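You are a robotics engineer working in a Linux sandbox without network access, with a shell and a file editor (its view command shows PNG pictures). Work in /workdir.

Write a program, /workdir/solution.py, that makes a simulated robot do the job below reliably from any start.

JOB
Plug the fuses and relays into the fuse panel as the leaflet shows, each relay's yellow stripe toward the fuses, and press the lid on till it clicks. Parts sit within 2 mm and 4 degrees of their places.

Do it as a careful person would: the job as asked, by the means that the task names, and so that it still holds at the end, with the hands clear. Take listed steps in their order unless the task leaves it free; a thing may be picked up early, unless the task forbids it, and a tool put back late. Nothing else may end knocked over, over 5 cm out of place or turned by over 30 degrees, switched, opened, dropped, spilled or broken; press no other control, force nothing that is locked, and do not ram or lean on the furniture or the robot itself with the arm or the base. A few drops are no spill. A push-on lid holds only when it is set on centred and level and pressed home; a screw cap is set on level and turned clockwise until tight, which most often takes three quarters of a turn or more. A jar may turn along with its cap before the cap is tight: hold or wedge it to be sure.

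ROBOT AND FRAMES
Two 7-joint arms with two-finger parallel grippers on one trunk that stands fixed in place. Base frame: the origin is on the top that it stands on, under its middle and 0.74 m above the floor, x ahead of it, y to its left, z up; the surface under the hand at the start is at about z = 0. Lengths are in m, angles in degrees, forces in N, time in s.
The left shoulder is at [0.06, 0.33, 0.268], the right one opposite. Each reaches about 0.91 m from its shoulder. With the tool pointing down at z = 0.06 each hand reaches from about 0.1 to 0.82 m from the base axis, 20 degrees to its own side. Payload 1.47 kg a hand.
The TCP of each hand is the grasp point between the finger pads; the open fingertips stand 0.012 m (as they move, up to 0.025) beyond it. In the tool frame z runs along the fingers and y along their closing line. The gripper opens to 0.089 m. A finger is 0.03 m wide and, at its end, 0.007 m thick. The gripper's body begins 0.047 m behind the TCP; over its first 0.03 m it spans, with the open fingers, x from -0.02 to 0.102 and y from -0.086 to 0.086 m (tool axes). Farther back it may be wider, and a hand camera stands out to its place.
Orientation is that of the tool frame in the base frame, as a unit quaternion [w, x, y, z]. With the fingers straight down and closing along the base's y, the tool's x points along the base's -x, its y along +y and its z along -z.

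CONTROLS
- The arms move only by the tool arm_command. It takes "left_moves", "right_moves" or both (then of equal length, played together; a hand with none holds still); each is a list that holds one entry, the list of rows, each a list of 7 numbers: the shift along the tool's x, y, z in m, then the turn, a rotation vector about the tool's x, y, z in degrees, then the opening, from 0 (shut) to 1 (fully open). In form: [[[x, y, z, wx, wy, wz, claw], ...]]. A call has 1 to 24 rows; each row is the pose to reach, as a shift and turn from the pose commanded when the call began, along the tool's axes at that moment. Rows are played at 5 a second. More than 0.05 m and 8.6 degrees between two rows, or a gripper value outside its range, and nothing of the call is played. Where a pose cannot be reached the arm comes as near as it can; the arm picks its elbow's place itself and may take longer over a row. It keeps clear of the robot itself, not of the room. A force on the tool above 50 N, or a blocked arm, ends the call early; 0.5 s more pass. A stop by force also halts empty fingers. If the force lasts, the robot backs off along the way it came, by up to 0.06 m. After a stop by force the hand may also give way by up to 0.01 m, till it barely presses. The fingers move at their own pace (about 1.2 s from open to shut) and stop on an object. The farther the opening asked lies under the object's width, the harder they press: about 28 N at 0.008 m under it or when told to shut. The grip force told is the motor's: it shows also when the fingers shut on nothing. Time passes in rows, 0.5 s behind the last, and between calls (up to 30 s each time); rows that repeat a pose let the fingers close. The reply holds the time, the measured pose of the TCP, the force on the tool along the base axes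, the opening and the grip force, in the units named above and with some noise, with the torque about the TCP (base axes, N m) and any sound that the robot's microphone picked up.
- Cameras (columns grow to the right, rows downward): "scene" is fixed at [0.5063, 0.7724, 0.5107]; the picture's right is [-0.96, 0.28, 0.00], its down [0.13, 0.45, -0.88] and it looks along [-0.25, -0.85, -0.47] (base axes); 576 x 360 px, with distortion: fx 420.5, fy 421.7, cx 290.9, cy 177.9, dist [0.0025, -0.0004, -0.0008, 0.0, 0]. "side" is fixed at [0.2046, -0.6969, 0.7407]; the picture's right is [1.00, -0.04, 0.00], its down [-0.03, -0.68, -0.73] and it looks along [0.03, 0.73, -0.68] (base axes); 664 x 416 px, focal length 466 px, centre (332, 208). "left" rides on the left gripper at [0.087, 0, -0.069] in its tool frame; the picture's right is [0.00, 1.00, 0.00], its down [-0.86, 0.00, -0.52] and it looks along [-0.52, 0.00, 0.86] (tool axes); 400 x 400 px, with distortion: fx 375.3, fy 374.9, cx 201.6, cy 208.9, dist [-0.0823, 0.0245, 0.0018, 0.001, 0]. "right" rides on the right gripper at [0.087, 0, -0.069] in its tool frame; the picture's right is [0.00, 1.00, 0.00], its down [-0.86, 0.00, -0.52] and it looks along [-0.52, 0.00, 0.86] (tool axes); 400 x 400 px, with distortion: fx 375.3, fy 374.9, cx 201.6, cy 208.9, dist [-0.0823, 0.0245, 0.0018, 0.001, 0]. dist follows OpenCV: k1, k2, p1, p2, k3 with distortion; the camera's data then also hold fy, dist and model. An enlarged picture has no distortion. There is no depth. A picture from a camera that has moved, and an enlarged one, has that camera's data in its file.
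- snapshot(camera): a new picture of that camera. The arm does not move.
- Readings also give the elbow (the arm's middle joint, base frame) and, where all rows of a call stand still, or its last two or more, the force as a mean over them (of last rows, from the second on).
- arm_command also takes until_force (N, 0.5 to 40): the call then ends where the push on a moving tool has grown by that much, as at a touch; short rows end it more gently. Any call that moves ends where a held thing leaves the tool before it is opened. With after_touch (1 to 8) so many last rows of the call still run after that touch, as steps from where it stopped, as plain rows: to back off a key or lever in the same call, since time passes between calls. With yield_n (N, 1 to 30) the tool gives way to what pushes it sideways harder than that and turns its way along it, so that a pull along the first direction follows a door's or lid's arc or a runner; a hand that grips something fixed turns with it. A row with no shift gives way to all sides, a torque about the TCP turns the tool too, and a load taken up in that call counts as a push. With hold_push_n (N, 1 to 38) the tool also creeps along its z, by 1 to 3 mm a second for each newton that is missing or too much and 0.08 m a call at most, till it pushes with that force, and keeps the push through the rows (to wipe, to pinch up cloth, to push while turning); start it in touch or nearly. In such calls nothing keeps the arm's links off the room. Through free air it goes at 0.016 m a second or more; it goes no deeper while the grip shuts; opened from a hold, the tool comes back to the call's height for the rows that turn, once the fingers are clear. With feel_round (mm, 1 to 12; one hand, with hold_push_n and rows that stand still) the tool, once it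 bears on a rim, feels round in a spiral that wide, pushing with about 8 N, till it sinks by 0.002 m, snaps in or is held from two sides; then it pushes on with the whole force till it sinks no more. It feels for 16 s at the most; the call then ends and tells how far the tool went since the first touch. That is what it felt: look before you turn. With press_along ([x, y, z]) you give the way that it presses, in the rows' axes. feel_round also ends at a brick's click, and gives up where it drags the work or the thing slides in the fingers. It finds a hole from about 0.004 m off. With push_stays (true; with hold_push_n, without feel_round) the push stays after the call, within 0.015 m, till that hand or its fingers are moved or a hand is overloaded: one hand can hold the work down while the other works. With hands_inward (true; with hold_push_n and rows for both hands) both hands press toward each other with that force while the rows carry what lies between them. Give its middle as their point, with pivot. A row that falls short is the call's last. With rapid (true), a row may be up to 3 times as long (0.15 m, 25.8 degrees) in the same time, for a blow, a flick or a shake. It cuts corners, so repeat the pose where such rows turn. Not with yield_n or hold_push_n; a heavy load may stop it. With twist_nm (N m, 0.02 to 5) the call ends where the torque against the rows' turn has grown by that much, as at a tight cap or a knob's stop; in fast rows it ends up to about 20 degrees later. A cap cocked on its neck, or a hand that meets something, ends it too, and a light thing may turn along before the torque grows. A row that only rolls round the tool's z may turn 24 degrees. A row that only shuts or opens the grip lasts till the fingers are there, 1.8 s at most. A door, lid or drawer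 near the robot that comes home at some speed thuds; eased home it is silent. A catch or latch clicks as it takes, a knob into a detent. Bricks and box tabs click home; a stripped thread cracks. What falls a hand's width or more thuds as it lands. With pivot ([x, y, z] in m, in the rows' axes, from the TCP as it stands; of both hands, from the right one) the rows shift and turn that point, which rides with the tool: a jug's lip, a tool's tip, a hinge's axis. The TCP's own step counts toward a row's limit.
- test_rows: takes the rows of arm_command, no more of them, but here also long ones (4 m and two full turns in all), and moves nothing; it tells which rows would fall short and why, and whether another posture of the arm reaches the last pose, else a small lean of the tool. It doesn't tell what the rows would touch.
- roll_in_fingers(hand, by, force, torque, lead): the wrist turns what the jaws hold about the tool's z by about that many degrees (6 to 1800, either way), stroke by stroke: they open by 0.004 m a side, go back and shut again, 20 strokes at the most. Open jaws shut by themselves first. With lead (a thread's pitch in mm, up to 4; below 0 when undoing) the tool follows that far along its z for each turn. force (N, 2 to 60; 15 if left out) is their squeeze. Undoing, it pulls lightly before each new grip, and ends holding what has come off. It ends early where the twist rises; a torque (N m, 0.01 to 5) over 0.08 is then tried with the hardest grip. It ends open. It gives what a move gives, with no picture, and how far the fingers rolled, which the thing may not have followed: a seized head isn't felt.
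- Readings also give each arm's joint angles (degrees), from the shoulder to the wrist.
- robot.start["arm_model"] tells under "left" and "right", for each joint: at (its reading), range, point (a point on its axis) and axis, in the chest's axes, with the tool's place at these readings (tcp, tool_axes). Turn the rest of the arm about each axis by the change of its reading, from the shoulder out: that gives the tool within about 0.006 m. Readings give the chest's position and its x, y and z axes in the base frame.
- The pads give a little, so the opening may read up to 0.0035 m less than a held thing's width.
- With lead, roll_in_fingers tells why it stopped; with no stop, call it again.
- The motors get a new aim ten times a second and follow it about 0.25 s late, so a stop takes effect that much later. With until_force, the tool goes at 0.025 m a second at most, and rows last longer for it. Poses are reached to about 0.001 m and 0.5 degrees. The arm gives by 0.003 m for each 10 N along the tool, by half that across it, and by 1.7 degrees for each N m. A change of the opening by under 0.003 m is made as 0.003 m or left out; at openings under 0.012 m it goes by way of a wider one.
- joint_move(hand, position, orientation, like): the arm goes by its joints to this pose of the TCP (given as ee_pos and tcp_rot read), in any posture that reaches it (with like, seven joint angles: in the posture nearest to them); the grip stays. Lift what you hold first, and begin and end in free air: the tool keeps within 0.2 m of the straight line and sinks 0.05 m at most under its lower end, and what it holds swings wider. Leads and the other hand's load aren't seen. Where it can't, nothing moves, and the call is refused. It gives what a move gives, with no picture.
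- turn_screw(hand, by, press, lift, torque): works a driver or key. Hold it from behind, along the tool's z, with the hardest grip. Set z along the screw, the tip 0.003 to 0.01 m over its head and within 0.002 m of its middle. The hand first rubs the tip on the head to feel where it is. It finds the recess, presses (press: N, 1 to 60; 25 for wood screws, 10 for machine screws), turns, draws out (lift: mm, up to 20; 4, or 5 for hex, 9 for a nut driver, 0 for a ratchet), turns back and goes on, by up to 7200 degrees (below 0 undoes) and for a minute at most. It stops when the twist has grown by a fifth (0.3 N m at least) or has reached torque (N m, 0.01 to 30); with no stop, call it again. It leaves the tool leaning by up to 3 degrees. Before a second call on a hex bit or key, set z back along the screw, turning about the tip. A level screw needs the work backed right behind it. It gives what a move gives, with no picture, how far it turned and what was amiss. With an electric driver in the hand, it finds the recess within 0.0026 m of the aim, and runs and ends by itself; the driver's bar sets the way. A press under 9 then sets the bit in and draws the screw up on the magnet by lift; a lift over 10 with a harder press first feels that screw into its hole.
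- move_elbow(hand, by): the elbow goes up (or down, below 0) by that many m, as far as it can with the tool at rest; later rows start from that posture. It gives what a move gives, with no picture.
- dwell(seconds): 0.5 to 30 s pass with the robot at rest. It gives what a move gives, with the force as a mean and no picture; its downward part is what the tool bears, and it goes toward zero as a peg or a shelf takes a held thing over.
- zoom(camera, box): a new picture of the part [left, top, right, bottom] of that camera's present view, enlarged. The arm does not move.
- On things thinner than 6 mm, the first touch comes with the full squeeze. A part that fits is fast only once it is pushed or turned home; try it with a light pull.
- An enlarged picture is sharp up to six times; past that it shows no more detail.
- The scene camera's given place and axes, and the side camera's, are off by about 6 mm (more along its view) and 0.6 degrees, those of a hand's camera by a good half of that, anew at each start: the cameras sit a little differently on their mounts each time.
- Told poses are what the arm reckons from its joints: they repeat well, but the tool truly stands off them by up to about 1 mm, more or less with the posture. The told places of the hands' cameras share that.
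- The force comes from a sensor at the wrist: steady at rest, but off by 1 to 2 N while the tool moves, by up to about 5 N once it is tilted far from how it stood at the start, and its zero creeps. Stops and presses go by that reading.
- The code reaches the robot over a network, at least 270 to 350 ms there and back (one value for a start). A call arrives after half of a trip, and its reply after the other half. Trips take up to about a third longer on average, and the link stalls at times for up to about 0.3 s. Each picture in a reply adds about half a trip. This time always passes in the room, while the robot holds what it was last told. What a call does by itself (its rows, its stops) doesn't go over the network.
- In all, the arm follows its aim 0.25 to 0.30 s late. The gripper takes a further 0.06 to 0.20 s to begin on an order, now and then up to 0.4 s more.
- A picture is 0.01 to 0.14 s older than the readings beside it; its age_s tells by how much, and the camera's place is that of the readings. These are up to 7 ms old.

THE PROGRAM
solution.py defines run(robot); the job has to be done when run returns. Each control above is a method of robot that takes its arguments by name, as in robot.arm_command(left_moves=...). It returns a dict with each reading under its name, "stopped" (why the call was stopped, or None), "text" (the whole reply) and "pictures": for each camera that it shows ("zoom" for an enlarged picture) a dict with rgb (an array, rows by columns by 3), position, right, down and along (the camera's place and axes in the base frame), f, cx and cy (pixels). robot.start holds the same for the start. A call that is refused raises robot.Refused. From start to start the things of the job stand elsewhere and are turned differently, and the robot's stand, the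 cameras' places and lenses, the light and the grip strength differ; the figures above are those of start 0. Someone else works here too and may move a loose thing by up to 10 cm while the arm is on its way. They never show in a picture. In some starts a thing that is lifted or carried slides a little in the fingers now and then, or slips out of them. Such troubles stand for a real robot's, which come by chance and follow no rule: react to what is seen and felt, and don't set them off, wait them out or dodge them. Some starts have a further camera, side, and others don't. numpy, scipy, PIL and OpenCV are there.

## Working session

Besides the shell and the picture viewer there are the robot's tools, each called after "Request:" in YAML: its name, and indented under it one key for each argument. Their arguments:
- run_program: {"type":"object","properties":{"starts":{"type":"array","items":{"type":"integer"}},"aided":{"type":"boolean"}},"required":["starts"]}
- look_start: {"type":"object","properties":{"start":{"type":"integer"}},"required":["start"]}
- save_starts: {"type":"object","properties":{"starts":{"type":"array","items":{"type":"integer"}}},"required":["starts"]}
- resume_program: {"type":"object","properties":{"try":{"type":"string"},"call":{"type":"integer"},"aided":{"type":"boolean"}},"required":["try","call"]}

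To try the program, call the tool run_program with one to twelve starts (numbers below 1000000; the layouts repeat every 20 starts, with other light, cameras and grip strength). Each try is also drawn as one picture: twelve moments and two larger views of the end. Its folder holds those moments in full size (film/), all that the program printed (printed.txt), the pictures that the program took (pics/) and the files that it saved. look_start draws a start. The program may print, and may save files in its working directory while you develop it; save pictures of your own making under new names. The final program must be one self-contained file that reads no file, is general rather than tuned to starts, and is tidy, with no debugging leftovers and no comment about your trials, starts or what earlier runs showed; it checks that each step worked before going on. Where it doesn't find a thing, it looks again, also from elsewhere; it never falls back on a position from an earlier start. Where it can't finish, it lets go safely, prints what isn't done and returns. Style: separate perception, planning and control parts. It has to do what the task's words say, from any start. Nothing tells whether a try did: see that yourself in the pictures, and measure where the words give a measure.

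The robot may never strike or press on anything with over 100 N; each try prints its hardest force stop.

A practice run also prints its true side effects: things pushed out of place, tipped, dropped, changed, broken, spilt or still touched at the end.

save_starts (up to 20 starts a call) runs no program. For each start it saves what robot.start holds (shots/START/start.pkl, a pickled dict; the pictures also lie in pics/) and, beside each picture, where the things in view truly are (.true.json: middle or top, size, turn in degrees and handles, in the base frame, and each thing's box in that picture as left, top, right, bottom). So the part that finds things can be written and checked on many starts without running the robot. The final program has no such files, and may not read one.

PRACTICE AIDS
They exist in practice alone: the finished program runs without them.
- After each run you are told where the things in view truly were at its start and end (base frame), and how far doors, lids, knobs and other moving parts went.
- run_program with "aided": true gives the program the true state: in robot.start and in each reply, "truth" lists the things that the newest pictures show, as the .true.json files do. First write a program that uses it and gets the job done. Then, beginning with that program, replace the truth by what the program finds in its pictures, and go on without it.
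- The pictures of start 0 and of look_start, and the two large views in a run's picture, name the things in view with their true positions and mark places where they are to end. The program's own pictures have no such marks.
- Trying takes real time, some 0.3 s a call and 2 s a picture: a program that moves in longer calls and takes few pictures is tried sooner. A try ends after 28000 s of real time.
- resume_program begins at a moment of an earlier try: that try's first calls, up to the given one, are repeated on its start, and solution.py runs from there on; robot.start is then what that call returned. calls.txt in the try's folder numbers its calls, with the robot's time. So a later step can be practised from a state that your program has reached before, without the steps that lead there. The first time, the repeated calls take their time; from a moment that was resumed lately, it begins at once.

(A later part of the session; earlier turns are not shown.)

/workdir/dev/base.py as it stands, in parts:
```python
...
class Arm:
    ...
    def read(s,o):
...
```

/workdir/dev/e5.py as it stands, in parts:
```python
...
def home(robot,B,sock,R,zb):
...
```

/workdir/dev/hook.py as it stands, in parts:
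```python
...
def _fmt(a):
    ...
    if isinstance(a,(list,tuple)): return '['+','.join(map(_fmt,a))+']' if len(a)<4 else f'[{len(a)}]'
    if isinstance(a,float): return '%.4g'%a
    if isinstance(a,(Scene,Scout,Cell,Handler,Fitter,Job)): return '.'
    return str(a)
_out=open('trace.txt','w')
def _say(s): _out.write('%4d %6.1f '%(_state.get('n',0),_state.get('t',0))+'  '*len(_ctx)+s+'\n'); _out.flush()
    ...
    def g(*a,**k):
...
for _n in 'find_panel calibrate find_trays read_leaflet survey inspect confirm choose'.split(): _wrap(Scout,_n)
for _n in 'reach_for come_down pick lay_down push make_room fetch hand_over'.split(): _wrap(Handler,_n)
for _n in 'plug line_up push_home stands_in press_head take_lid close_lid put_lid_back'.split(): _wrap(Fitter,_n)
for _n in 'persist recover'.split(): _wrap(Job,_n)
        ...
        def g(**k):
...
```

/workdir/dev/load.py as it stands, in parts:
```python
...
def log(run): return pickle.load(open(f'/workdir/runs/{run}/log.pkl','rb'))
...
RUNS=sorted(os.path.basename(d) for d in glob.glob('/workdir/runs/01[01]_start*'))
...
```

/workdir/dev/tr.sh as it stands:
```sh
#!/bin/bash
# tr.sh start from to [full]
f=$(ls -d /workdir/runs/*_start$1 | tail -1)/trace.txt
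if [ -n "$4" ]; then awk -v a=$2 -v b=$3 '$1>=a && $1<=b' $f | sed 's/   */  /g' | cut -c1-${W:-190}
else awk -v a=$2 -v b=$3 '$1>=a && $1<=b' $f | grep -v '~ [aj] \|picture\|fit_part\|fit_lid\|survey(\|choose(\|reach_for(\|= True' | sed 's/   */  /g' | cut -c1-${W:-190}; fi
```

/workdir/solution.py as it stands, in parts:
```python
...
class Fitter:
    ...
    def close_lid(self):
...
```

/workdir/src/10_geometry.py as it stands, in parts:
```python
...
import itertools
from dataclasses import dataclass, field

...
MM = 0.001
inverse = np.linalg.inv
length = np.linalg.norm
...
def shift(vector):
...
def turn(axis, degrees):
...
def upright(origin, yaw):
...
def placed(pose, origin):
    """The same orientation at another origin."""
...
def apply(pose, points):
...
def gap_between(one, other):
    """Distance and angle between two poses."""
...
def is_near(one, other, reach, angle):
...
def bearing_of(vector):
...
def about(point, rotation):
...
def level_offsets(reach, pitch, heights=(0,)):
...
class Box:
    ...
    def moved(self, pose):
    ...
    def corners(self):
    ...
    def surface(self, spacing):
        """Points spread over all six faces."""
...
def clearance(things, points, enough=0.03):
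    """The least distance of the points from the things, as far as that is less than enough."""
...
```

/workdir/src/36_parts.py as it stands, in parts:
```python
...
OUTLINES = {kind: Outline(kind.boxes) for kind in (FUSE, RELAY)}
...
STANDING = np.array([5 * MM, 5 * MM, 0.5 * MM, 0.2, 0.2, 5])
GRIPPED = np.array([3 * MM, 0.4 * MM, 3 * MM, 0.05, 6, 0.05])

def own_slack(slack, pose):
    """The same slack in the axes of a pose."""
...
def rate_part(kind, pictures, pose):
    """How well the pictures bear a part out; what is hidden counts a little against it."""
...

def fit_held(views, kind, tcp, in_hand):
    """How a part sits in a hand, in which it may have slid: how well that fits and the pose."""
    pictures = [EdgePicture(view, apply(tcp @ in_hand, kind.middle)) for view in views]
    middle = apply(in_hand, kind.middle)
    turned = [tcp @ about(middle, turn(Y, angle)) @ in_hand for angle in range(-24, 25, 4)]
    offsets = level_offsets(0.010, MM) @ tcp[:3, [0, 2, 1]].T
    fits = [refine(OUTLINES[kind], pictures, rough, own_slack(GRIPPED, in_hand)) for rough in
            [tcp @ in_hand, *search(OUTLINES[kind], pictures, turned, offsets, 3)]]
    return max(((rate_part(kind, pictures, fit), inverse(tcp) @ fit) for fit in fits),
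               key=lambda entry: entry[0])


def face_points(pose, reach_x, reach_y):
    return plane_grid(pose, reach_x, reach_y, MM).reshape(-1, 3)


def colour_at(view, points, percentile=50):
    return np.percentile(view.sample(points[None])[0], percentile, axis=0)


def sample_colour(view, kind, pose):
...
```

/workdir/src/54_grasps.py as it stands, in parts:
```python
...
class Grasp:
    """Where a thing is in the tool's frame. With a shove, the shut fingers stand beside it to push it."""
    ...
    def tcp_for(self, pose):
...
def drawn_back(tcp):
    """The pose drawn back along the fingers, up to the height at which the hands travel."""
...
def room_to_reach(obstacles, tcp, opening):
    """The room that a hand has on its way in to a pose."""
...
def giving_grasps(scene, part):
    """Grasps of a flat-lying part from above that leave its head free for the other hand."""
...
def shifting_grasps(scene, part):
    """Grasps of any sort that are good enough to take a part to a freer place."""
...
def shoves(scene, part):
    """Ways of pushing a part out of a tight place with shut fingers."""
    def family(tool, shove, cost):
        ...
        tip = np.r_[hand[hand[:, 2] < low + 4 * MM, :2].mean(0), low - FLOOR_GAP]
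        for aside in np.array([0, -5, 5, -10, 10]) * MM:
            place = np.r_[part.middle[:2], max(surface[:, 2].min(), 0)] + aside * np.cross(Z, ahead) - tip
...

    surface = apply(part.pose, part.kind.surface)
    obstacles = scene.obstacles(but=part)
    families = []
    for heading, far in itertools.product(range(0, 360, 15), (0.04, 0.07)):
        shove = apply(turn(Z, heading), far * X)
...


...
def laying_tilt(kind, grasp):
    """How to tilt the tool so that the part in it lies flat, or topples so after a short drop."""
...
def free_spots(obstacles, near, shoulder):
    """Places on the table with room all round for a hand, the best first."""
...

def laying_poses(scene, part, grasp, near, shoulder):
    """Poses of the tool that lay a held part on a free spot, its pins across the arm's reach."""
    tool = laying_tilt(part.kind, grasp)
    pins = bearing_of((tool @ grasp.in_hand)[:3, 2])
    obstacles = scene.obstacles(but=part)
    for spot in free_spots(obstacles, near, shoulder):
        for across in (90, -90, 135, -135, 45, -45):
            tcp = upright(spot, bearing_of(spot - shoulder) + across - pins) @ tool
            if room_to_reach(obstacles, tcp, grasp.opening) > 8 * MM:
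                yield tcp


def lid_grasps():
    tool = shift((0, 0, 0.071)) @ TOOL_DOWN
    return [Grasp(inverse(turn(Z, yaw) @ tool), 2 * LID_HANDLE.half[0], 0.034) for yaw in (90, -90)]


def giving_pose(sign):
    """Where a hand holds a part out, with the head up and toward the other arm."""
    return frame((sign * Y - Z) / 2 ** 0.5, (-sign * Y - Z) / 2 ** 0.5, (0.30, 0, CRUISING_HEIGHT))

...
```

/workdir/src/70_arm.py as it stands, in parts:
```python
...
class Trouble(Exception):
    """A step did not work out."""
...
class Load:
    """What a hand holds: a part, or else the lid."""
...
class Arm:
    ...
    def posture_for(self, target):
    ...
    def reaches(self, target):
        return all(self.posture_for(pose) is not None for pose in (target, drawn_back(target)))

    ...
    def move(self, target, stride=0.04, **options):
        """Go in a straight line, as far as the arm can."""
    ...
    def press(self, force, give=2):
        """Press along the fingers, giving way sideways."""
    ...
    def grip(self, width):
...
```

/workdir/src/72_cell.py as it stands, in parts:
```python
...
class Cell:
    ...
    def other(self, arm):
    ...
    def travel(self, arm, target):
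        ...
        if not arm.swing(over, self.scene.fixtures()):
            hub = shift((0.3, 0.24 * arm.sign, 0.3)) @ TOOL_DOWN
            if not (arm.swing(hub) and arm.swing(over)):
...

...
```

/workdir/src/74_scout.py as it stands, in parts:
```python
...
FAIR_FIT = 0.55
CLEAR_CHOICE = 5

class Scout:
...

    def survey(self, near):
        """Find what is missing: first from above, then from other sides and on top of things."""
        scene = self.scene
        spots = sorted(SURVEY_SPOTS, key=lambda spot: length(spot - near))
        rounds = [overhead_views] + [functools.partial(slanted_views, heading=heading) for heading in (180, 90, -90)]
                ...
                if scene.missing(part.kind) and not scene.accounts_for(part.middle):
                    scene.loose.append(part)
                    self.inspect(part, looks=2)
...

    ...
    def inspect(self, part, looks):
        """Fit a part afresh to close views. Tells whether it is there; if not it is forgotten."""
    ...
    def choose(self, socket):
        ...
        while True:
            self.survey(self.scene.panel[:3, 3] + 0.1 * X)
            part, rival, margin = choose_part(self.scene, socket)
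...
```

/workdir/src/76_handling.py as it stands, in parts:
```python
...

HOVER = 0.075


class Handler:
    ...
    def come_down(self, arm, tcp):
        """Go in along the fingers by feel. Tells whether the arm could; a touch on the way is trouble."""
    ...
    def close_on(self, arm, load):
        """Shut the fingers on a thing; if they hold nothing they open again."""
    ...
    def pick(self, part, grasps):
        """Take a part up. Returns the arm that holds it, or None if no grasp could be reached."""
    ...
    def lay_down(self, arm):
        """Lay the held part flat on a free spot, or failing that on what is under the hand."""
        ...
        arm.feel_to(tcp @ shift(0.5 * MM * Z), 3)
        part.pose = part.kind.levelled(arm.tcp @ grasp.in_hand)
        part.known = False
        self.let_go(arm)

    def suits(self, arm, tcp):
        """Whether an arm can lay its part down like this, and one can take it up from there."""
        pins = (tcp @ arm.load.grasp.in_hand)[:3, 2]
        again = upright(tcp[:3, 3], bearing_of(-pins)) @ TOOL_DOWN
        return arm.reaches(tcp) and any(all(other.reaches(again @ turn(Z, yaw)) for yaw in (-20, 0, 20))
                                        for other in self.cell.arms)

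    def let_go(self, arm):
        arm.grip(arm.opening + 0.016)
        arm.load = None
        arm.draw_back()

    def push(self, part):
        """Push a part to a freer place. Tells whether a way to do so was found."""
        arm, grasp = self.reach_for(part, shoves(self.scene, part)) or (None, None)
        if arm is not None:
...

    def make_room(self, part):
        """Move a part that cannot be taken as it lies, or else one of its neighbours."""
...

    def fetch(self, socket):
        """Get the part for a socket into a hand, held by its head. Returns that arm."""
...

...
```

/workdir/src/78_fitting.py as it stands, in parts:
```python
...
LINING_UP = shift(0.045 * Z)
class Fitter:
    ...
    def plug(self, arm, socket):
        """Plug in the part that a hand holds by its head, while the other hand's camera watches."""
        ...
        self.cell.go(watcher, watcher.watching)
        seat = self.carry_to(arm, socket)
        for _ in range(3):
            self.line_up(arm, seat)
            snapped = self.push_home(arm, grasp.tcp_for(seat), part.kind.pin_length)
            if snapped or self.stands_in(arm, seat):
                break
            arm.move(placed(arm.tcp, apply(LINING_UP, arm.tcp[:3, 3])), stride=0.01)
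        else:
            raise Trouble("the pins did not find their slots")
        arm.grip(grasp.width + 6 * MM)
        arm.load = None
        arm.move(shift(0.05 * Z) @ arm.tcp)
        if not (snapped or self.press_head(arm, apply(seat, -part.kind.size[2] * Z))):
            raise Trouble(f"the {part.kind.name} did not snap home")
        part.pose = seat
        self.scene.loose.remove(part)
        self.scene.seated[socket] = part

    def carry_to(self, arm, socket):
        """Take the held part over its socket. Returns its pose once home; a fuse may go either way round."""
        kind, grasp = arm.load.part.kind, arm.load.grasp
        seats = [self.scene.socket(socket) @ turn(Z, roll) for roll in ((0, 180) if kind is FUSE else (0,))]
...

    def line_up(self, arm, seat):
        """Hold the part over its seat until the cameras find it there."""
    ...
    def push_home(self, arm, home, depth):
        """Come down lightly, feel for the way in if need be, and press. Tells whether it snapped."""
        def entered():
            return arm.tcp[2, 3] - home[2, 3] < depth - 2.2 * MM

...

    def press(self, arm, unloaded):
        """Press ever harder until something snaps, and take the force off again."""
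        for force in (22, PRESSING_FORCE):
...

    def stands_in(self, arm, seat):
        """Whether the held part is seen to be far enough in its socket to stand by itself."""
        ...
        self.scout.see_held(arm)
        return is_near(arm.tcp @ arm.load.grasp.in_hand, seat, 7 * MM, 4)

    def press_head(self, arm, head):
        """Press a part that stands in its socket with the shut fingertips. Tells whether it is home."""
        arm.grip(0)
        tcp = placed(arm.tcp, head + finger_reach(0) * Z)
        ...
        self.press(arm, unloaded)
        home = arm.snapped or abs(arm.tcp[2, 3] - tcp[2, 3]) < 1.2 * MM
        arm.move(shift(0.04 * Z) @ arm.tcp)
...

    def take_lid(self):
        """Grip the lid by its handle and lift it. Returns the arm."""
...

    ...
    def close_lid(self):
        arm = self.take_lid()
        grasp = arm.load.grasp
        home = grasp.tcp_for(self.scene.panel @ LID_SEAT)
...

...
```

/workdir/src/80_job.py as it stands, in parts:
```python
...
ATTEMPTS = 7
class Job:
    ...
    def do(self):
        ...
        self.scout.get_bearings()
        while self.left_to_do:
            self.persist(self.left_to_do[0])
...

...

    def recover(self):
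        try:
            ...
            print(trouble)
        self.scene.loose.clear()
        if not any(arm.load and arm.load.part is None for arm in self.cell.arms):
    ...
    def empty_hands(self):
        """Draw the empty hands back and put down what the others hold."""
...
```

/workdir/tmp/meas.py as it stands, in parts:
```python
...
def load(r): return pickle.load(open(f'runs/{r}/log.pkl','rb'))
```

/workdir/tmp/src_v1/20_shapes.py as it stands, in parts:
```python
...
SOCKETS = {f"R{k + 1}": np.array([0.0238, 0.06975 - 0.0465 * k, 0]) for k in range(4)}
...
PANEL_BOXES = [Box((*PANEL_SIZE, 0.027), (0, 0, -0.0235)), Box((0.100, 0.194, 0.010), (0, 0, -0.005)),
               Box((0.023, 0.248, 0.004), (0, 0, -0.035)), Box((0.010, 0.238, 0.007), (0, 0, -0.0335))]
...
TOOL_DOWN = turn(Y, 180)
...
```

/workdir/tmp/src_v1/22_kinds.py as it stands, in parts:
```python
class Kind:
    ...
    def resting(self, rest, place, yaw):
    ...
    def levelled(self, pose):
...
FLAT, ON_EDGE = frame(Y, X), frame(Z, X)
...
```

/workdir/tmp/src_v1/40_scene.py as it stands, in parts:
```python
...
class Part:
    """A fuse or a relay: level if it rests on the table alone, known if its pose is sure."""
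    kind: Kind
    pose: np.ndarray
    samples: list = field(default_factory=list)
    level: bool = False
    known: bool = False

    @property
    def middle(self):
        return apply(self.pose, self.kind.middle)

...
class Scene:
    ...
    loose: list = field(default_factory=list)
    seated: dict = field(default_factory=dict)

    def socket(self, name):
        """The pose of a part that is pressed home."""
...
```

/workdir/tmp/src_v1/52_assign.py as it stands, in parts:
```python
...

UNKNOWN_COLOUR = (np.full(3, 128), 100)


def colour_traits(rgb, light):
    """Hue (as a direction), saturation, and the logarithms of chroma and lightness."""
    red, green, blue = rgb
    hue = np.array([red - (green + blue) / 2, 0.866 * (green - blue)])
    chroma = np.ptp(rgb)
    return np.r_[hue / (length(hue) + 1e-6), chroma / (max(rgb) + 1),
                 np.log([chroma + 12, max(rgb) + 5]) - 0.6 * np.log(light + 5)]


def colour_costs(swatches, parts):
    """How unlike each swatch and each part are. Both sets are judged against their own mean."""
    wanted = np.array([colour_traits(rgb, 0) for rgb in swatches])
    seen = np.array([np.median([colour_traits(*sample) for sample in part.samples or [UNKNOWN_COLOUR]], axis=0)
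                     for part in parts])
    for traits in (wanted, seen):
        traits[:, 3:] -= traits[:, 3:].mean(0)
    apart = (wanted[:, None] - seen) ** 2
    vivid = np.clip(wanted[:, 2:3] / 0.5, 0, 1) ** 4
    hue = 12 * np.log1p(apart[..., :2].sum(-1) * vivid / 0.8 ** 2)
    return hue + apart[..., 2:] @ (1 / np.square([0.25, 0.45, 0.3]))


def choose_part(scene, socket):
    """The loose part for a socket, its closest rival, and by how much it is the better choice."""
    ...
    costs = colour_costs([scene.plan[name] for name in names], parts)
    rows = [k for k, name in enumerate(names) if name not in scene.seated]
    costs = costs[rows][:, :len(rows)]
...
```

```bash
cd /workdir && f=runs/015_start49/trace.txt; n=$(grep -m1 "met something" $f | awk '{print $1}'); W=150 dev/tr.sh 49 $((n-8)) $n full | grep -v picture | tail -14;  f=runs/015_start44/trace.txt; for n in $(grep "!! fetch\|!! plug" $f | awk '{print $1}'); do echo; W=150 dev/tr.sh 44 $((n-3)) $n full | grep -v "picture\|= " | tail -7; done; grep -n "slid too far" -B6 runs/015_start40/trace.txt | head -9 | cut -c1-220 | sed 's/   */ /g'
```

```text
 164  334.9  ~ j right [239.3, -540.2, 320.1] F[0.1, 0.0, 0.0] o88.8  
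 165  336.7  ~ a left [240.1, 539.7, 320.7] F[-0.2, -0.1, -0.4] o41.2  
 166  340.2  ~ j left [168.4, -166.3, 180.3] F[0.1, -0.2, -0.4] o41.2  
 167  341.6  ~ a left [168.8, -166.0, 105.3] F[-0.1, 0.0, -0.3] o41.2  
 167  341.6  confirm(left, relay@[165, -150, 14])
 168  341.6  refit_part([v47], relay, P[168.1, -162.3, 14.4][89.4, 11.7, 11.7], True) = [0.867,P[167.8, -162.0, 13.8][89.5, 11.1, 11.1]]
 168  341.6  come_down(left, P[168.8, -166.2, 30.1][142.0, -110.6, 0.0])
 169  343.2  ~ a left [169.0, -166.7, 80.9] F[0.0, 0.2, -0.6] o41.2  
 170  346.0  ~ a left [168.7, -166.4, 51.5] F[-0.2, 0.1, -0.2] o41.2 {'until_force': 5} ['stopped in row 10 (left hand): the force on the tool changed
 170  346.0  !! come_down: the fingers met something on their way down
 170  346.0  !! reach_for: the fingers met something on their way down
 170  346.0  !! pick: the fingers met something on their way down
 170  346.0  !! fetch: the fingers met something on their way down
 170  346.0  recover()

 108  224.3  ~ a right [167.0, -256.7, 30.9] F[-0.2, -0.3, -0.3] o39.5 {'until_force': 5} 
 109  226.0  ~ a right [167.1, -256.7, 30.9] F[-0.1, -0.4, -0.3] o0.0  
 110  227.9  ~ a right [167.1, -256.7, 30.9] F[-0.3, -0.3, -0.3] o40.1  
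 110  227.9  !! pick: the relay was not between the fingers
 110  227.9  !! make_room: the relay was not between the fingers
 110  227.9  !! fetch: the relay was not between the fingers
 110  227.9  recover()

 250  559.3  !! pick: the relay is not in the right hand
 250  559.3  !! make_room: the relay is not in the right hand
 250  559.3  !! fetch: the relay is not in the right hand
 250  559.3  recover()
 250  559.3  fetch(R1)
 250  559.3  choose(R1)
 250  559.3  survey([0.41, -0.051, 0.037])

 287  651.5  ~ a left [240.5, 540.0, 320.0] F[0.2, -1.0, -0.5] o53.6  
 288  654.7  ~ j left [299.3, 72.3, 229.9] F[1.4, -1.1, -0.2] o53.6  
 290  654.7  !! hand_over: the relay has slid too far for handing over
 290  654.7  !! fetch: the relay has slid too far for handing over
 290  654.7  recover()

 412  937.8  !! pick: the relay is not in the right hand
 412  937.8  !! make_room: the relay is not in the right hand
 412  937.8  !! fetch: the relay is not in the right hand
 412  937.8  recover()
 412  937.8  fetch(R2)
 412  937.8  choose(R2)
 412  937.8  survey([0.41, -0.051, 0.037])
717- 415 898.7 ~ j right [285.4, -4.8, 179.8] F[-0.3, -0.4, -0.1] o9.0 
718- 416 900.0 ~ a right [285.1, -4.7, 120.6] F[-0.2, -0.7, -0.1] o9.0 
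719- 416 900.0 line_up(right, P[285.9, -3.6, 37.0][180.0, 0.0, 0.0])
720- 417 900.0 picture 98 right zoom
721- 418 900.0 picture 99 left zoom
722- 418 900.0 fit_held([v98,v99], fuse, P[285.3, -4.0, 120.6][-179.9, 0.4, -0.4], P[0.3, 0.0, 38.2][-0.0, -0.1, -0.0]) = [0.8229,P[1.0, 0.8, 42.8][0.0, -1.3, 0.0]]
723: 418 900.0 !! line_up: the fuse has slid too far in the fingers
724: 418 900.0 !! plug: the fuse has slid too far in the fingers
```

```bash
cd /workdir && W=165 dev/tr.sh 44 243 250 full | grep -v "picture" | head -19; echo; W=165 dev/tr.sh 44 405 412 full | grep -v "picture"| head -17;  W=165 dev/tr.sh 44 100 420 | grep "recover\|pick(\|lay_down\|push(" | cut -c1-80 | head -30
```

```text
 243  547.2  ~ a right [256.6, -38.0, 215.3] F[-0.2, -0.1, -0.3] o40.5  
 244  548.7  ~ j right [189.6, -1.1, 180.4] F[-0.2, 0.1, -0.1] o40.5  
 245  550.0  ~ a right [190.1, -0.8, 102.1] F[-0.2, 0.1, -0.4] o40.5  
 245  550.0  confirm(right, relay@[191, -1, 14])
 246  550.0  refit_part([v69], relay, P[179.1, 3.6, 13.9][57.4, -85.1, -85.3], True) = [0.8103,P[178.5, 3.4, 13.7][57.6, -84.9, -84.9]]
 246  550.0  come_down(right, P[190.2, -1.2, 26.1][176.7, -33.8, -0.1])
 247  551.8  ~ a right [189.5, -1.1, 76.3] F[-0.6, -0.1, -0.5] o40.5  
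 248  555.4  ~ a right [189.3, -1.0, 25.9] F[-0.2, 0.1, -0.4] o40.5 {'until_force': 5} 
 248  555.4  = True
 248  555.4  = [right,G(c0.4 w28 o40)]
 249  557.1  ~ a right [189.3, -1.0, 26.0] F[-0.3, 0.2, 0.0] o27.9  
 250  559.3  ~ a right [189.9, -1.0, 180.6] F[0.0, 0.0, -0.5] o0.0  ['heard: thud', 'stopped in row 7 (right hand): the held thing left the tool; the commanded pose 
 250  559.3  !! pick: the relay is not in the right hand
 250  559.3  !! make_room: the relay is not in the right hand
 250  559.3  !! fetch: the relay is not in the right hand
 250  559.3  recover()
 250  559.3  fetch(R1)
 250  559.3  choose(R1)
 250  559.3  survey([0.41, -0.051, 0.037])

 405  925.8  ~ a right [256.1, -38.3, 215.3] F[-0.1, 0.0, -0.4] o40.1  
 406  927.2  ~ j right [189.9, -2.0, 179.9] F[-0.3, -0.1, -0.5] o40.1  
 407  928.5  ~ a right [189.9, -1.9, 101.3] F[-0.4, -0.3, -0.3] o40.1  
 407  928.5  confirm(right, relay@[191, -2, 14])
 408  928.5  refit_part([v119], relay, P[179.0, 3.2, 14.3][57.1, -85.5, -85.6], True) = [0.838,P[178.3, 3.4, 13.8][57.4, -85.1, -85.2]]
 408  928.5  come_down(right, P[189.9, -1.2, 26.1][176.6, -34.4, -0.0])
 409  930.3  ~ a right [189.4, -0.9, 76.6] F[-0.3, -0.1, -0.1] o40.1  
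 410  933.8  ~ a right [189.5, -1.4, 26.6] F[-0.3, -0.2, -0.2] o40.1 {'until_force': 5} 
 410  933.8  = True
 410  933.8  = [right,G(c0.4 w28 o40)]
 411  935.5  ~ a right [189.5, -1.4, 26.8] F[-0.2, -0.2, -0.1] o27.9  
 412  937.8  ~ a right [189.8, -2.5, 179.9] F[-0.5, -0.2, -0.5] o0.0  ['heard: thud', 'stopped in row 7 (right hand): the held thing left the tool; the commanded pos
 412  937.8  !! pick: the relay is not in the right hand
 412  937.8  !! make_room: the relay is not in the right hand
 412  937.8  !! fetch: the relay is not in the right hand
 412  937.8  recover()
 412  937.8  fetch(R2)
 110  227.9  recover()
 141  296.9  pick(relay@[196, -295, 14], [])
 141  296.9  pick(relay@[196, -295, 14], [21])
 153  328.2  lay_down(left)
 165  358.2  pick(relay@[192, 0, 14], [])
 165  358.2  pick(relay@[192, 0, 14], [39])
 173  376.7  lay_down(right)
 185  405.9  pick(relay@[191, -1, 14], [])
 185  405.9  pick(relay@[191, -1, 14], [41])
 193  424.2  lay_down(right)
 204  451.3  pick(relay@[191, -1, 14], [])
 204  451.3  pick(relay@[191, -1, 14], [41])
 212  469.2  lay_down(right)
 223  496.9  pick(relay@[190, -1, 14], [])
 223  496.9  pick(relay@[190, -1, 14], [41])
 231  514.6  lay_down(right)
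 242  541.8  pick(relay@[191, -1, 14], [])
 242  541.8  pick(relay@[191, -1, 14], [41])
 250  559.3  recover()
 277  623.0  pick(relay@[210, -15, 14], [G(c0.3 w28 o41)])
 290  654.7  recover()
 291  657.6  lay_down(right)
 324  739.6  pick(relay@[189, -1, 14], [G(c0.3 w28 o41)])
 364  818.2  pick(relay@[287, 74, 16], [])
 364  818.2  pick(relay@[287, 74, 16], [21])
 372  839.9  lay_down(left)
 384  869.2  pick(relay@[190, -1, 14], [])
 384  869.2  pick(relay@[190, -1, 14], [40])
 392  889.3  lay_down(right)
 404  918.7  pick(relay@[191, -2, 14], [])
```

```bash
cd /workdir && cat > dev/ed.py <<'E'
def sub(f,a,b,n=1):
    f='/workdir/'+f; s=open(f).read(); assert s.count(a)>=1,(f,a); open(f,'w').write(s.replace(a,b) if n==0 else s.replace(a,b,n))
def cut(f,a,b,new):
    f='/workdir/'+f; s=open(f).read(); i=s.index(a); j=s.index(b,i) if b else len(s); open(f,'w').write(s[:i]+new+s[j:])
E
python3 - <<'E'
exec(open('/workdir/dev/ed.py').read())
# colours
f='src/52_assign.py'
cut(f,'UNKNOWN_COLOUR','def choose_part','''UNKNOWN_COLOUR = (np.full(3, 128), 100)
MISFIT_COST = 40


def colour_traits(rgb, light):
    """Hue (as a direction), saturation, and the logarithm of lightness."""
    red, green, blue = rgb
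    hue = np.array([red - (green + blue) / 2, 0.866 * (green - blue)])
    return np.r_[hue / (length(hue) + 1e-6), np.ptp(rgb) / (max(rgb) + 1),
                 np.log(max(rgb) + 5) - 0.6 * np.log(light + 5)]


def colour_costs(swatches, parts):
    """How unlike each swatch and each part are. Lightness is judged against each set's own mean."""
    wanted = np.array([colour_traits(*swatch) for swatch in swatches])
    seen = np.array([np.median([colour_traits(*sample) for sample in part.samples or [UNKNOWN_COLOUR]], axis=0)
                     for part in parts])
    for traits in (wanted, seen):
        traits[:, 3] -= traits[:, 3].mean()
    apart = (wanted[:, None] - seen) ** 2
    vivid = np.clip(wanted[:, 2:3] / 0.5, 0, 1) ** 4
    hue = 12 * np.log1p(apart[..., :2].sum(-1) * vivid / 0.5 ** 2)
    return hue + apart[..., 2:] @ (1 / np.square([0.25, 0.2]))


''')
sub(f,'''    rows = [k for k''','''    costs += MISFIT_COST * np.array([[part.misfits.count(name) for part in parts] for name in names])
    rows = [k for k''')
sub('src/74_scout.py','CLEAR_CHOICE = 5','CLEAR_CHOICE = 7')
f='src/40_scene.py'
cut(f,'    """A fuse or a relay: level','    level: bool','''    """A fuse or a relay: level if it rests on the table alone, known if its pose is sure.

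    It keeps the samples of its colour, the sockets it did not latch in, and where it was laid down.
    """
    kind: Kind
    pose: np.ndarray
    samples: list = field(default_factory=list)
    misfits: list = field(default_factory=list)
    laid_at: list = field(default_factory=list)
''')
sub(f,'''    seated: dict = field(default_factory=dict)
''','''    forgotten: list = field(default_factory=list)
    seated: dict = field(default_factory=dict)

    def add(self, part):
        """Take in a part that was found; if one lay there before, this is the same one."""
        for old in self.forgotten:
            if old.kind is part.kind and length((old.middle - part.middle)[:2]) < 0.025:
                part.misfits, part.laid_at = old.misfits, old.laid_at
        self.loose.append(part)

    def forget_parts(self):
        self.forgotten, self.loose = self.loose or self.forgotten, []

    def filled(self):
        """The scene as it will be with a part in every socket."""
        return replace(self, seated={name: Part(KINDS[name[0]], self.socket(name)) for name in SOCKETS})
''')
sub('src/10_geometry.py','import dataclass, field','import dataclass, field, replace')
open('/workdir/src/22_kinds.py','a').write('\nKINDS = {kind.letter: kind for kind in (FUSE, RELAY)}\n')
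sub('src/74_scout.py','scene.loose.append(part)','scene.add(part)',0)
sub('src/80_job.py','self.scene.loose.clear()','self.scene.forget_parts()')
# reach
sub('src/70_arm.py','''        return all(self.posture_for(pose) is not None for pose in (target, drawn_back(target)))''',
'''        """Whether the arm gets to a pose and to the pose drawn back from it, clear of the other arm."""
        other_shoulder = self.kinematics.shoulder * [1, -1, 1]
        return all(length((pose[:3, 3] - other_shoulder)[:2]) > 0.21 and self.posture_for(pose) is not None
                   for pose in (target, drawn_back(target)))''')
sub('src/72_cell.py','hub = shift((0.3, 0.24 * arm.sign, 0.3)) @ TOOL_DOWN','hub = upright((0.32, 0.24 * arm.sign, 0.28), 180) @ TOOL_DOWN')
# in hand
cut('src/36_parts.py','def fit_held(','def face_points','''def fit_held(views, kind, tcp, in_hand):
    """How a part sits in a hand, in which it may have slid: how well that fits and the pose.

    It counts as having pivoted between the pads only if that fits clearly better.
    """
    def best(angles, slack):
        turned = [tcp @ about(middle, turn(Y, angle)) @ in_hand for angle in angles]
        fits = [refine(OUTLINES[kind], pictures, rough, own_slack(slack, in_hand)) for rough in
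                [tcp @ in_hand, *search(OUTLINES[kind], pictures, turned, offsets, 3)]]
        return max(((rate_part(kind, pictures, fit), inverse(tcp) @ fit) for fit in fits),
                   key=lambda entry: entry[0])

    pictures = [EdgePicture(view, apply(tcp @ in_hand, kind.middle)) for view in views]
    middle = apply(in_hand, kind.middle)
    offsets = level_offsets(0.010, MM) @ tcp[:3, [0, 2, 1]].T
    straight, pivoted = best([0], SLIDING), best(range(-24, 25, 4), PIVOTING)
    return pivoted if pivoted[0] > straight[0] + 0.04 else straight


''')
sub('src/36_parts.py','GRIPPED = np.array([3 * MM, 0.4 * MM, 3 * MM, 0.05, 6, 0.05])','SLIDING = np.array([3 * MM, 0.4 * MM, 3 * MM, 0.05, 0.3, 0.05])\nPIVOTING = np.array([3 * MM, 0.4 * MM, 3 * MM, 0.05, 6, 0.05])')
# planning
f='src/54_grasps.py'
cut(f,'        for aside in np.array([0, -5','    surface = apply','''        for aside, lift in itertools.product(np.array([0, -5, 5, -10, 10]) * MM, lifts):
            place = np.r_[part.middle[:2], floor + lift] + aside * np.cross(Z, ahead) - tip
            while clearance(part.boxes(), hand + place) < 3 * MM:
                place -= 2 * MM * ahead
            yield Grasp(inverse(placed(tool, place)) @ part.pose, 0, 0, cost + (abs(aside) + lift) / 0.012, shove)

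''')
sub(f,'''    obstacles = scene.obstacles(but=part)
    families = []
    for heading, far''','''    floor = max(surface[:, 2].min(), 0)
    lifts = [lift * MM for lift in (0, 4, 7) if floor + lift * MM < surface[:, 2].max() - 5 * MM]
    obstacles = scene.obstacles(but=part)
    families = []
    for heading, far''')
cut(f,'def laying_poses(','def lid_grasps','''def laying_poses(scene, part, grasp, near, shoulder):
    """Poses of the tool that lay a held part on a new free spot, its pins across the arm's reach."""
    tool = laying_tilt(part.kind, grasp)
    pins = bearing_of((tool @ grasp.in_hand)[:3, 2])
    obstacles = scene.obstacles(but=part)
    for spot in free_spots(obstacles, near, shoulder):
        for across in (90, -90, 135, -135, 45, -45, 180):
            tcp = upright(spot, bearing_of(spot - shoulder) + across - pins) @ tool
            if (all(length(spot - place) > 0.04 for place in part.laid_at)
                    and room_to_reach(obstacles, tcp, grasp.opening) > 8 * MM):
                yield tcp


def lying_flat(kind, pose, yaw=0):
    """The pose of a part once it has toppled onto its side, and turned by so much."""
    yaw += bearing_of(pose[:3, 2]) - bearing_of(FLAT[:3, 2])
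    return kind.resting(FLAT, apply(pose, kind.middle) * [1, 1, 0], yaw)


''')
f='src/76_handling.py'
cut(f,'    def suits(','    def let_go','''    def suits(self, arm, tcp):
        """Whether an arm can lay its part down like this, and it can be taken from there for handing over."""
        part = arm.load.part
        for yaw in (0, -15, 15):
            part.pose = lying_flat(part.kind, tcp @ arm.load.grasp.in_hand, yaw)
            if not self.is_ready(part):
                return False
        return arm.reaches(tcp)

    def is_ready(self, part):
        """Whether a part can be taken for handing over, even when the panel is full."""
        return any(arm.reaches(grasp.tcp_for(part.pose))
                   for grasp in giving_grasps(self.scene.filled(), part) for arm in self.cell.arms)

''')
sub(f,'''        part.pose = part.kind.levelled(arm.tcp @ grasp.in_hand)
        part.known = False
''','''        part.pose = lying_flat(part.kind, arm.tcp @ grasp.in_hand)
        part.laid_at.append(part.middle * [1, 1, 0])
        part.known = False
''')
cut(f,'    def make_room(','    def fetch(','''    def relocate(self, part):
        """Take or push a part to a freer place. Tells whether a way to do so was found."""
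        grasps = shifting_grasps(self.scene, part)
        arm = self.pick(part, [grasp for grasp in grasps if grasp.cost < FAIR_GRASP])
        if arm is None and self.push(part):
            return True
        arm = arm or self.pick(part, [grasp for grasp in grasps if grasp.cost >= FAIR_GRASP])
        if arm is not None:
            self.lay_down(arm)
        return arm is not None

    def make_room(self, part):
        """Move a part that cannot be taken as it lies, or else one of its neighbours."""
        def distance(other):
            return length(other.middle - part.middle)

        for mover in sorted(self.scene.loose, key=distance):
            if distance(mover) < 0.1 and (mover.known or self.scout.inspect(mover, looks=2)) and self.relocate(mover):
                return
        raise Trouble(f"a {part.kind.name} is out of reach")

    def clear_panel(self):
        """Move those parts away from the panel that the plugged-in ones would fence in."""
        self.scout.survey()
        base = PANEL_BOXES[0].moved(self.scene.panel)
        for part in list(self.scene.loose):
            if (clearance([base], part.corners()) < 0.025 and (part.known or self.scout.inspect(part, looks=2))
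                    and not self.is_ready(part)):
                self.relocate(part)

''')
sub(f,'HOVER = 0.075','HOVER = 0.075\n# A grasp that costs more than this is used only where the part cannot be pushed.\nFAIR_GRASP = 3.6')
f='src/74_scout.py'
sub(f,'def survey(self, near):','def survey(self):')
sub(f,'key=lambda spot: length(spot - near))','key=lambda spot: length(spot - scene.panel[:3, 3] - 0.1 * X))')
sub(f,'self.survey(self.scene.panel[:3, 3] + 0.1 * X)','self.survey()')
f='src/80_job.py'
cut(f,'        while self.left_to_do:','    def recover','''        self.persist("clearing round the panel", self.handler.clear_panel)
        for socket in SOCKETS:
            self.persist(socket, lambda: self.fitter.plug(self.handler.fetch(socket), socket))
            self.left_to_do.remove(socket)
        self.persist("lid", self.fitter.close_lid)
        self.left_to_do.remove("lid")

    def persist(self, name, step):
        """Do one step; after trouble, empty the hands and start it again with a new look round."""
        for _ in range(ATTEMPTS):
            try:
                self.empty_hands()
                return step()
            except Trouble as trouble:
                print(f"{name}: {trouble}")
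                self.recover()
        raise Trouble(f"{name} failed {ATTEMPTS} times")

''')
f='src/78_fitting.py'
sub(f,'''        arm = self.take_lid()
''','''        self.scout.survey()
        arm = self.take_lid()
''')
cut(f,'        seat = self.carry_to(arm, socket)','    def carry_to','''        seat = self.carry_to(arm, socket)
        part.pose, regrasp = seat, replace(grasp, opening=grasp.width + 6 * MM)
        for _ in range(3):
            self.line_up(arm, seat)
            snapped = self.push_home(arm, grasp.tcp_for(seat), part.kind.pin_length)
            if snapped or self.stands_in(arm, seat):
                break
            arm.move(LINING_UP @ arm.tcp, stride=0.01)
        else:
            raise Trouble("the pins did not find their slots")
        arm.grip(regrasp.opening)
        arm.load = None
        arm.move(LINING_UP @ arm.tcp)
        if not (snapped or self.press_head(arm, apply(seat, -part.kind.size[2] * Z))):
            part.misfits.append(socket)
            self.pull_out(arm, Load(regrasp, part))
            raise Trouble(f"the {part.kind.name} does not latch in this socket")
        self.scene.loose.remove(part)
        self.scene.seated[socket] = part

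''')
sub(f,'''        return is_near(arm.tcp @ arm.load.grasp.in_hand, seat, 7 * MM, 4)''','''        return is_near(arm.tcp @ arm.load.grasp.in_hand, seat, 8 * MM, 12)''')
sub(f,'''Tells whether it is home."""
        arm.grip(0)''','''Tells whether it snapped."""
        arm.grip(0)''')
cut(f,'        home = arm.snapped or abs','    def take_lid','''        arm.move(LINING_UP @ arm.tcp)
        return arm.snapped

    def pull_out(self, arm, load):
        """Take a part that stands in a socket by its head and draw it out."""
        arm.grip(load.grasp.opening)
        self.handler.come_down(arm, load.grasp.tcp_for(load.part.pose))
        self.handler.close_on(arm, load)
        arm.move(LINING_UP @ arm.tcp, stride=0.005)

''')
sub(f,'''    def press(self, arm, unloaded):
        """Press ever harder until something snaps, and take the force off again."""''','''    def press(self, arm, unloaded):
        """Press ever harder until something snaps, and take the force off again."""''')
f='dev/hook.py'
sub(f,"'reach_for come_down pick lay_down push make_room fetch hand_over'","'reach_for come_down pick lay_down push make_room clear_panel fetch hand_over'")
sub(f,"stands_in press_head","stands_in press_head pull_out")
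sub(f,"    if isinstance(a,float)","    if callable(a): return '.'\n    if isinstance(a,float)")
E
grep -n "def ranked" -A22 src/54_grasps.py | head -5
cat > tmp/t29.py <<'E'
__name__='x'; exec(open('tmp/t15.py').read())
from collections import Counter
class R:
    class Refused(Exception): pass
def cell_of(r):
    rb=R(); rb.start=pickle.load(open(f'shots/{int(r[-2:])%20}/start.pkl','rb')); job=Job(rb); sc=scene_of(r)
    job.scene.__dict__.update(sc.__dict__); return job
C=Counter()
for r in RUNS:
    job=cell_of(r); sc=job.scene; H=job.handler; base=PANEL_BOXES[0].moved(sc.panel)
    for q in sc.loose:
        if H.is_ready(q): C['ready']+=1; continue
        near=clearance([base],q.corners())<0.025
        out=[]
        for name,s in (('empty',sc),('full',sc.filled())):
            if name=='empty' and not near: continue
            t=time.time(); S=shifting_grasps(s,q); g=next((g for g in S if any(a.reaches(g.tcp_for(q.pose)) for a in job.cell.arms)),None)
            txt='NONE' if g is None else '%.1f'%g.cost
            if g is None or g.cost>3.6:
                P=shoves(s,q); h=next((g for g in P if any(a.reaches(g.tcp_for(q.pose)) for a in job.cell.arms)),None)
                txt+=' shove '+('NONE' if h is None else '%.1f %s'%(h.cost,np.round(h.shove[:2]*1e3)))
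            out.append(f'{name} {txt}')
        C['near' if near else 'far']+=1
        if any('shove' in o for o in out): print(r[-2:],q.kind.name,np.round(q.middle,3),'lean %.0f'%gap_between(q.pose,q.kind.levelled(q.pose))[1],out,flush=True)
print(C)
E
time python3 tmp/t29.py
```

```text
71:def ranked(scene, part, families):
72-    """The best grasp with enough room from each family, the best first."""
73-    near = [thing for thing in scene.obstacles(but=part)
74-            if thing.distance(part.middle) < 0.1 + 2 * thing.top]
75-    chosen = []
22 fuse [ 0.097 -0.002  0.004] lean 0 ['full 4.0 shove -3.9 [ 18. -68.]']
25 fuse [ 0.284 -0.125  0.007] lean 10 ['empty NONE shove -4.1 [70.  0.]', 'full NONE shove -4.0 [70.  0.]']
32 fuse [ 0.33  -0.183  0.007] lean 16 ['empty 7.2 shove -1.8 [40.  0.]', 'full 7.2 shove -1.6 [40.  0.]']
35 fuse [0.091 0.005 0.004] lean 0 ['full NONE shove -0.6 [ 0. 70.]']
Counter({'ready': 70, 'far': 33, 'near': 17})
real	4m30.177s
user	4m21.255s
sys	0m3.767s
```

```bash
cd /workdir && python3 - <<'E'
exec(open('/workdir/dev/ed.py').read())
f='src/76_handling.py'
cut(f,'    def clear_panel(','    def fetch(','')
cut(f,'    def suits(','    def let_go','''    def suits(self, arm, tcp):
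        """Whether an arm can lay its part down like this, and it can be taken from there for handing over."""
        part = arm.load.part
        for yaw in (0, -15, 15):
            part.pose = lying_flat(part.kind, tcp @ arm.load.grasp.in_hand, yaw)
            if not any(hand.reaches(grasp.tcp_for(part.pose))
                       for grasp in giving_grasps(self.scene, part) for hand in self.cell.arms):
                return False
        return arm.reaches(tcp)

''')
cut('src/40_scene.py','    def filled(','    def socket(','')
sub('src/22_kinds.py','\nKINDS = {kind.letter: kind for kind in (FUSE, RELAY)}\n','')
f='src/80_job.py'
cut(f,'        self.persist("clearing','    def recover','''        while self.left_to_do:
            self.persist(self.left_to_do[0])
            self.left_to_do.pop(0)

    def persist(self, step):
        """Do one step; after trouble, empty the hands and start it again with a new look round."""
        for _ in range(ATTEMPTS):
            try:
                self.empty_hands()
                if step in SOCKETS:
                    return self.fitter.plug(self.handler.fetch(step), step)
                return self.fitter.close_lid()
            except Trouble as trouble:
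                print(f"{step}: {trouble}")
                self.recover()
        raise Trouble(f"{step} failed {ATTEMPTS} times")

''')
sub('dev/hook.py',' clear_panel','')
E
./mk.sh dev/hook.py; python3 - <<'E'
import ast,builtins,sys
src=open('/workdir/solution.py').read(); ns={}
exec(compile(src.replace("open('trace.txt','w')","None"),'s','exec'),ns)
t=ast.parse(src); names={n.id for n in ast.walk(t) if isinstance(n,ast.Name) and isinstance(n.ctx,ast.Load)}
stored={n.id for n in ast.walk(t) if isinstance(n,ast.Name) and isinstance(n.ctx,ast.Store)}|{a.arg for n in ast.walk(t) if isinstance(n,ast.arguments) for a in n.args+n.kwonlyargs+[x for x in(n.vararg,n.kwarg) if x]}|{n.name for n in ast.walk(t) if isinstance(n,(ast.FunctionDef,ast.ExceptHandler))}
print(names-stored-set(ns)-set(dir(builtins)))
E
```

```text
2309 solution.py
set()
```

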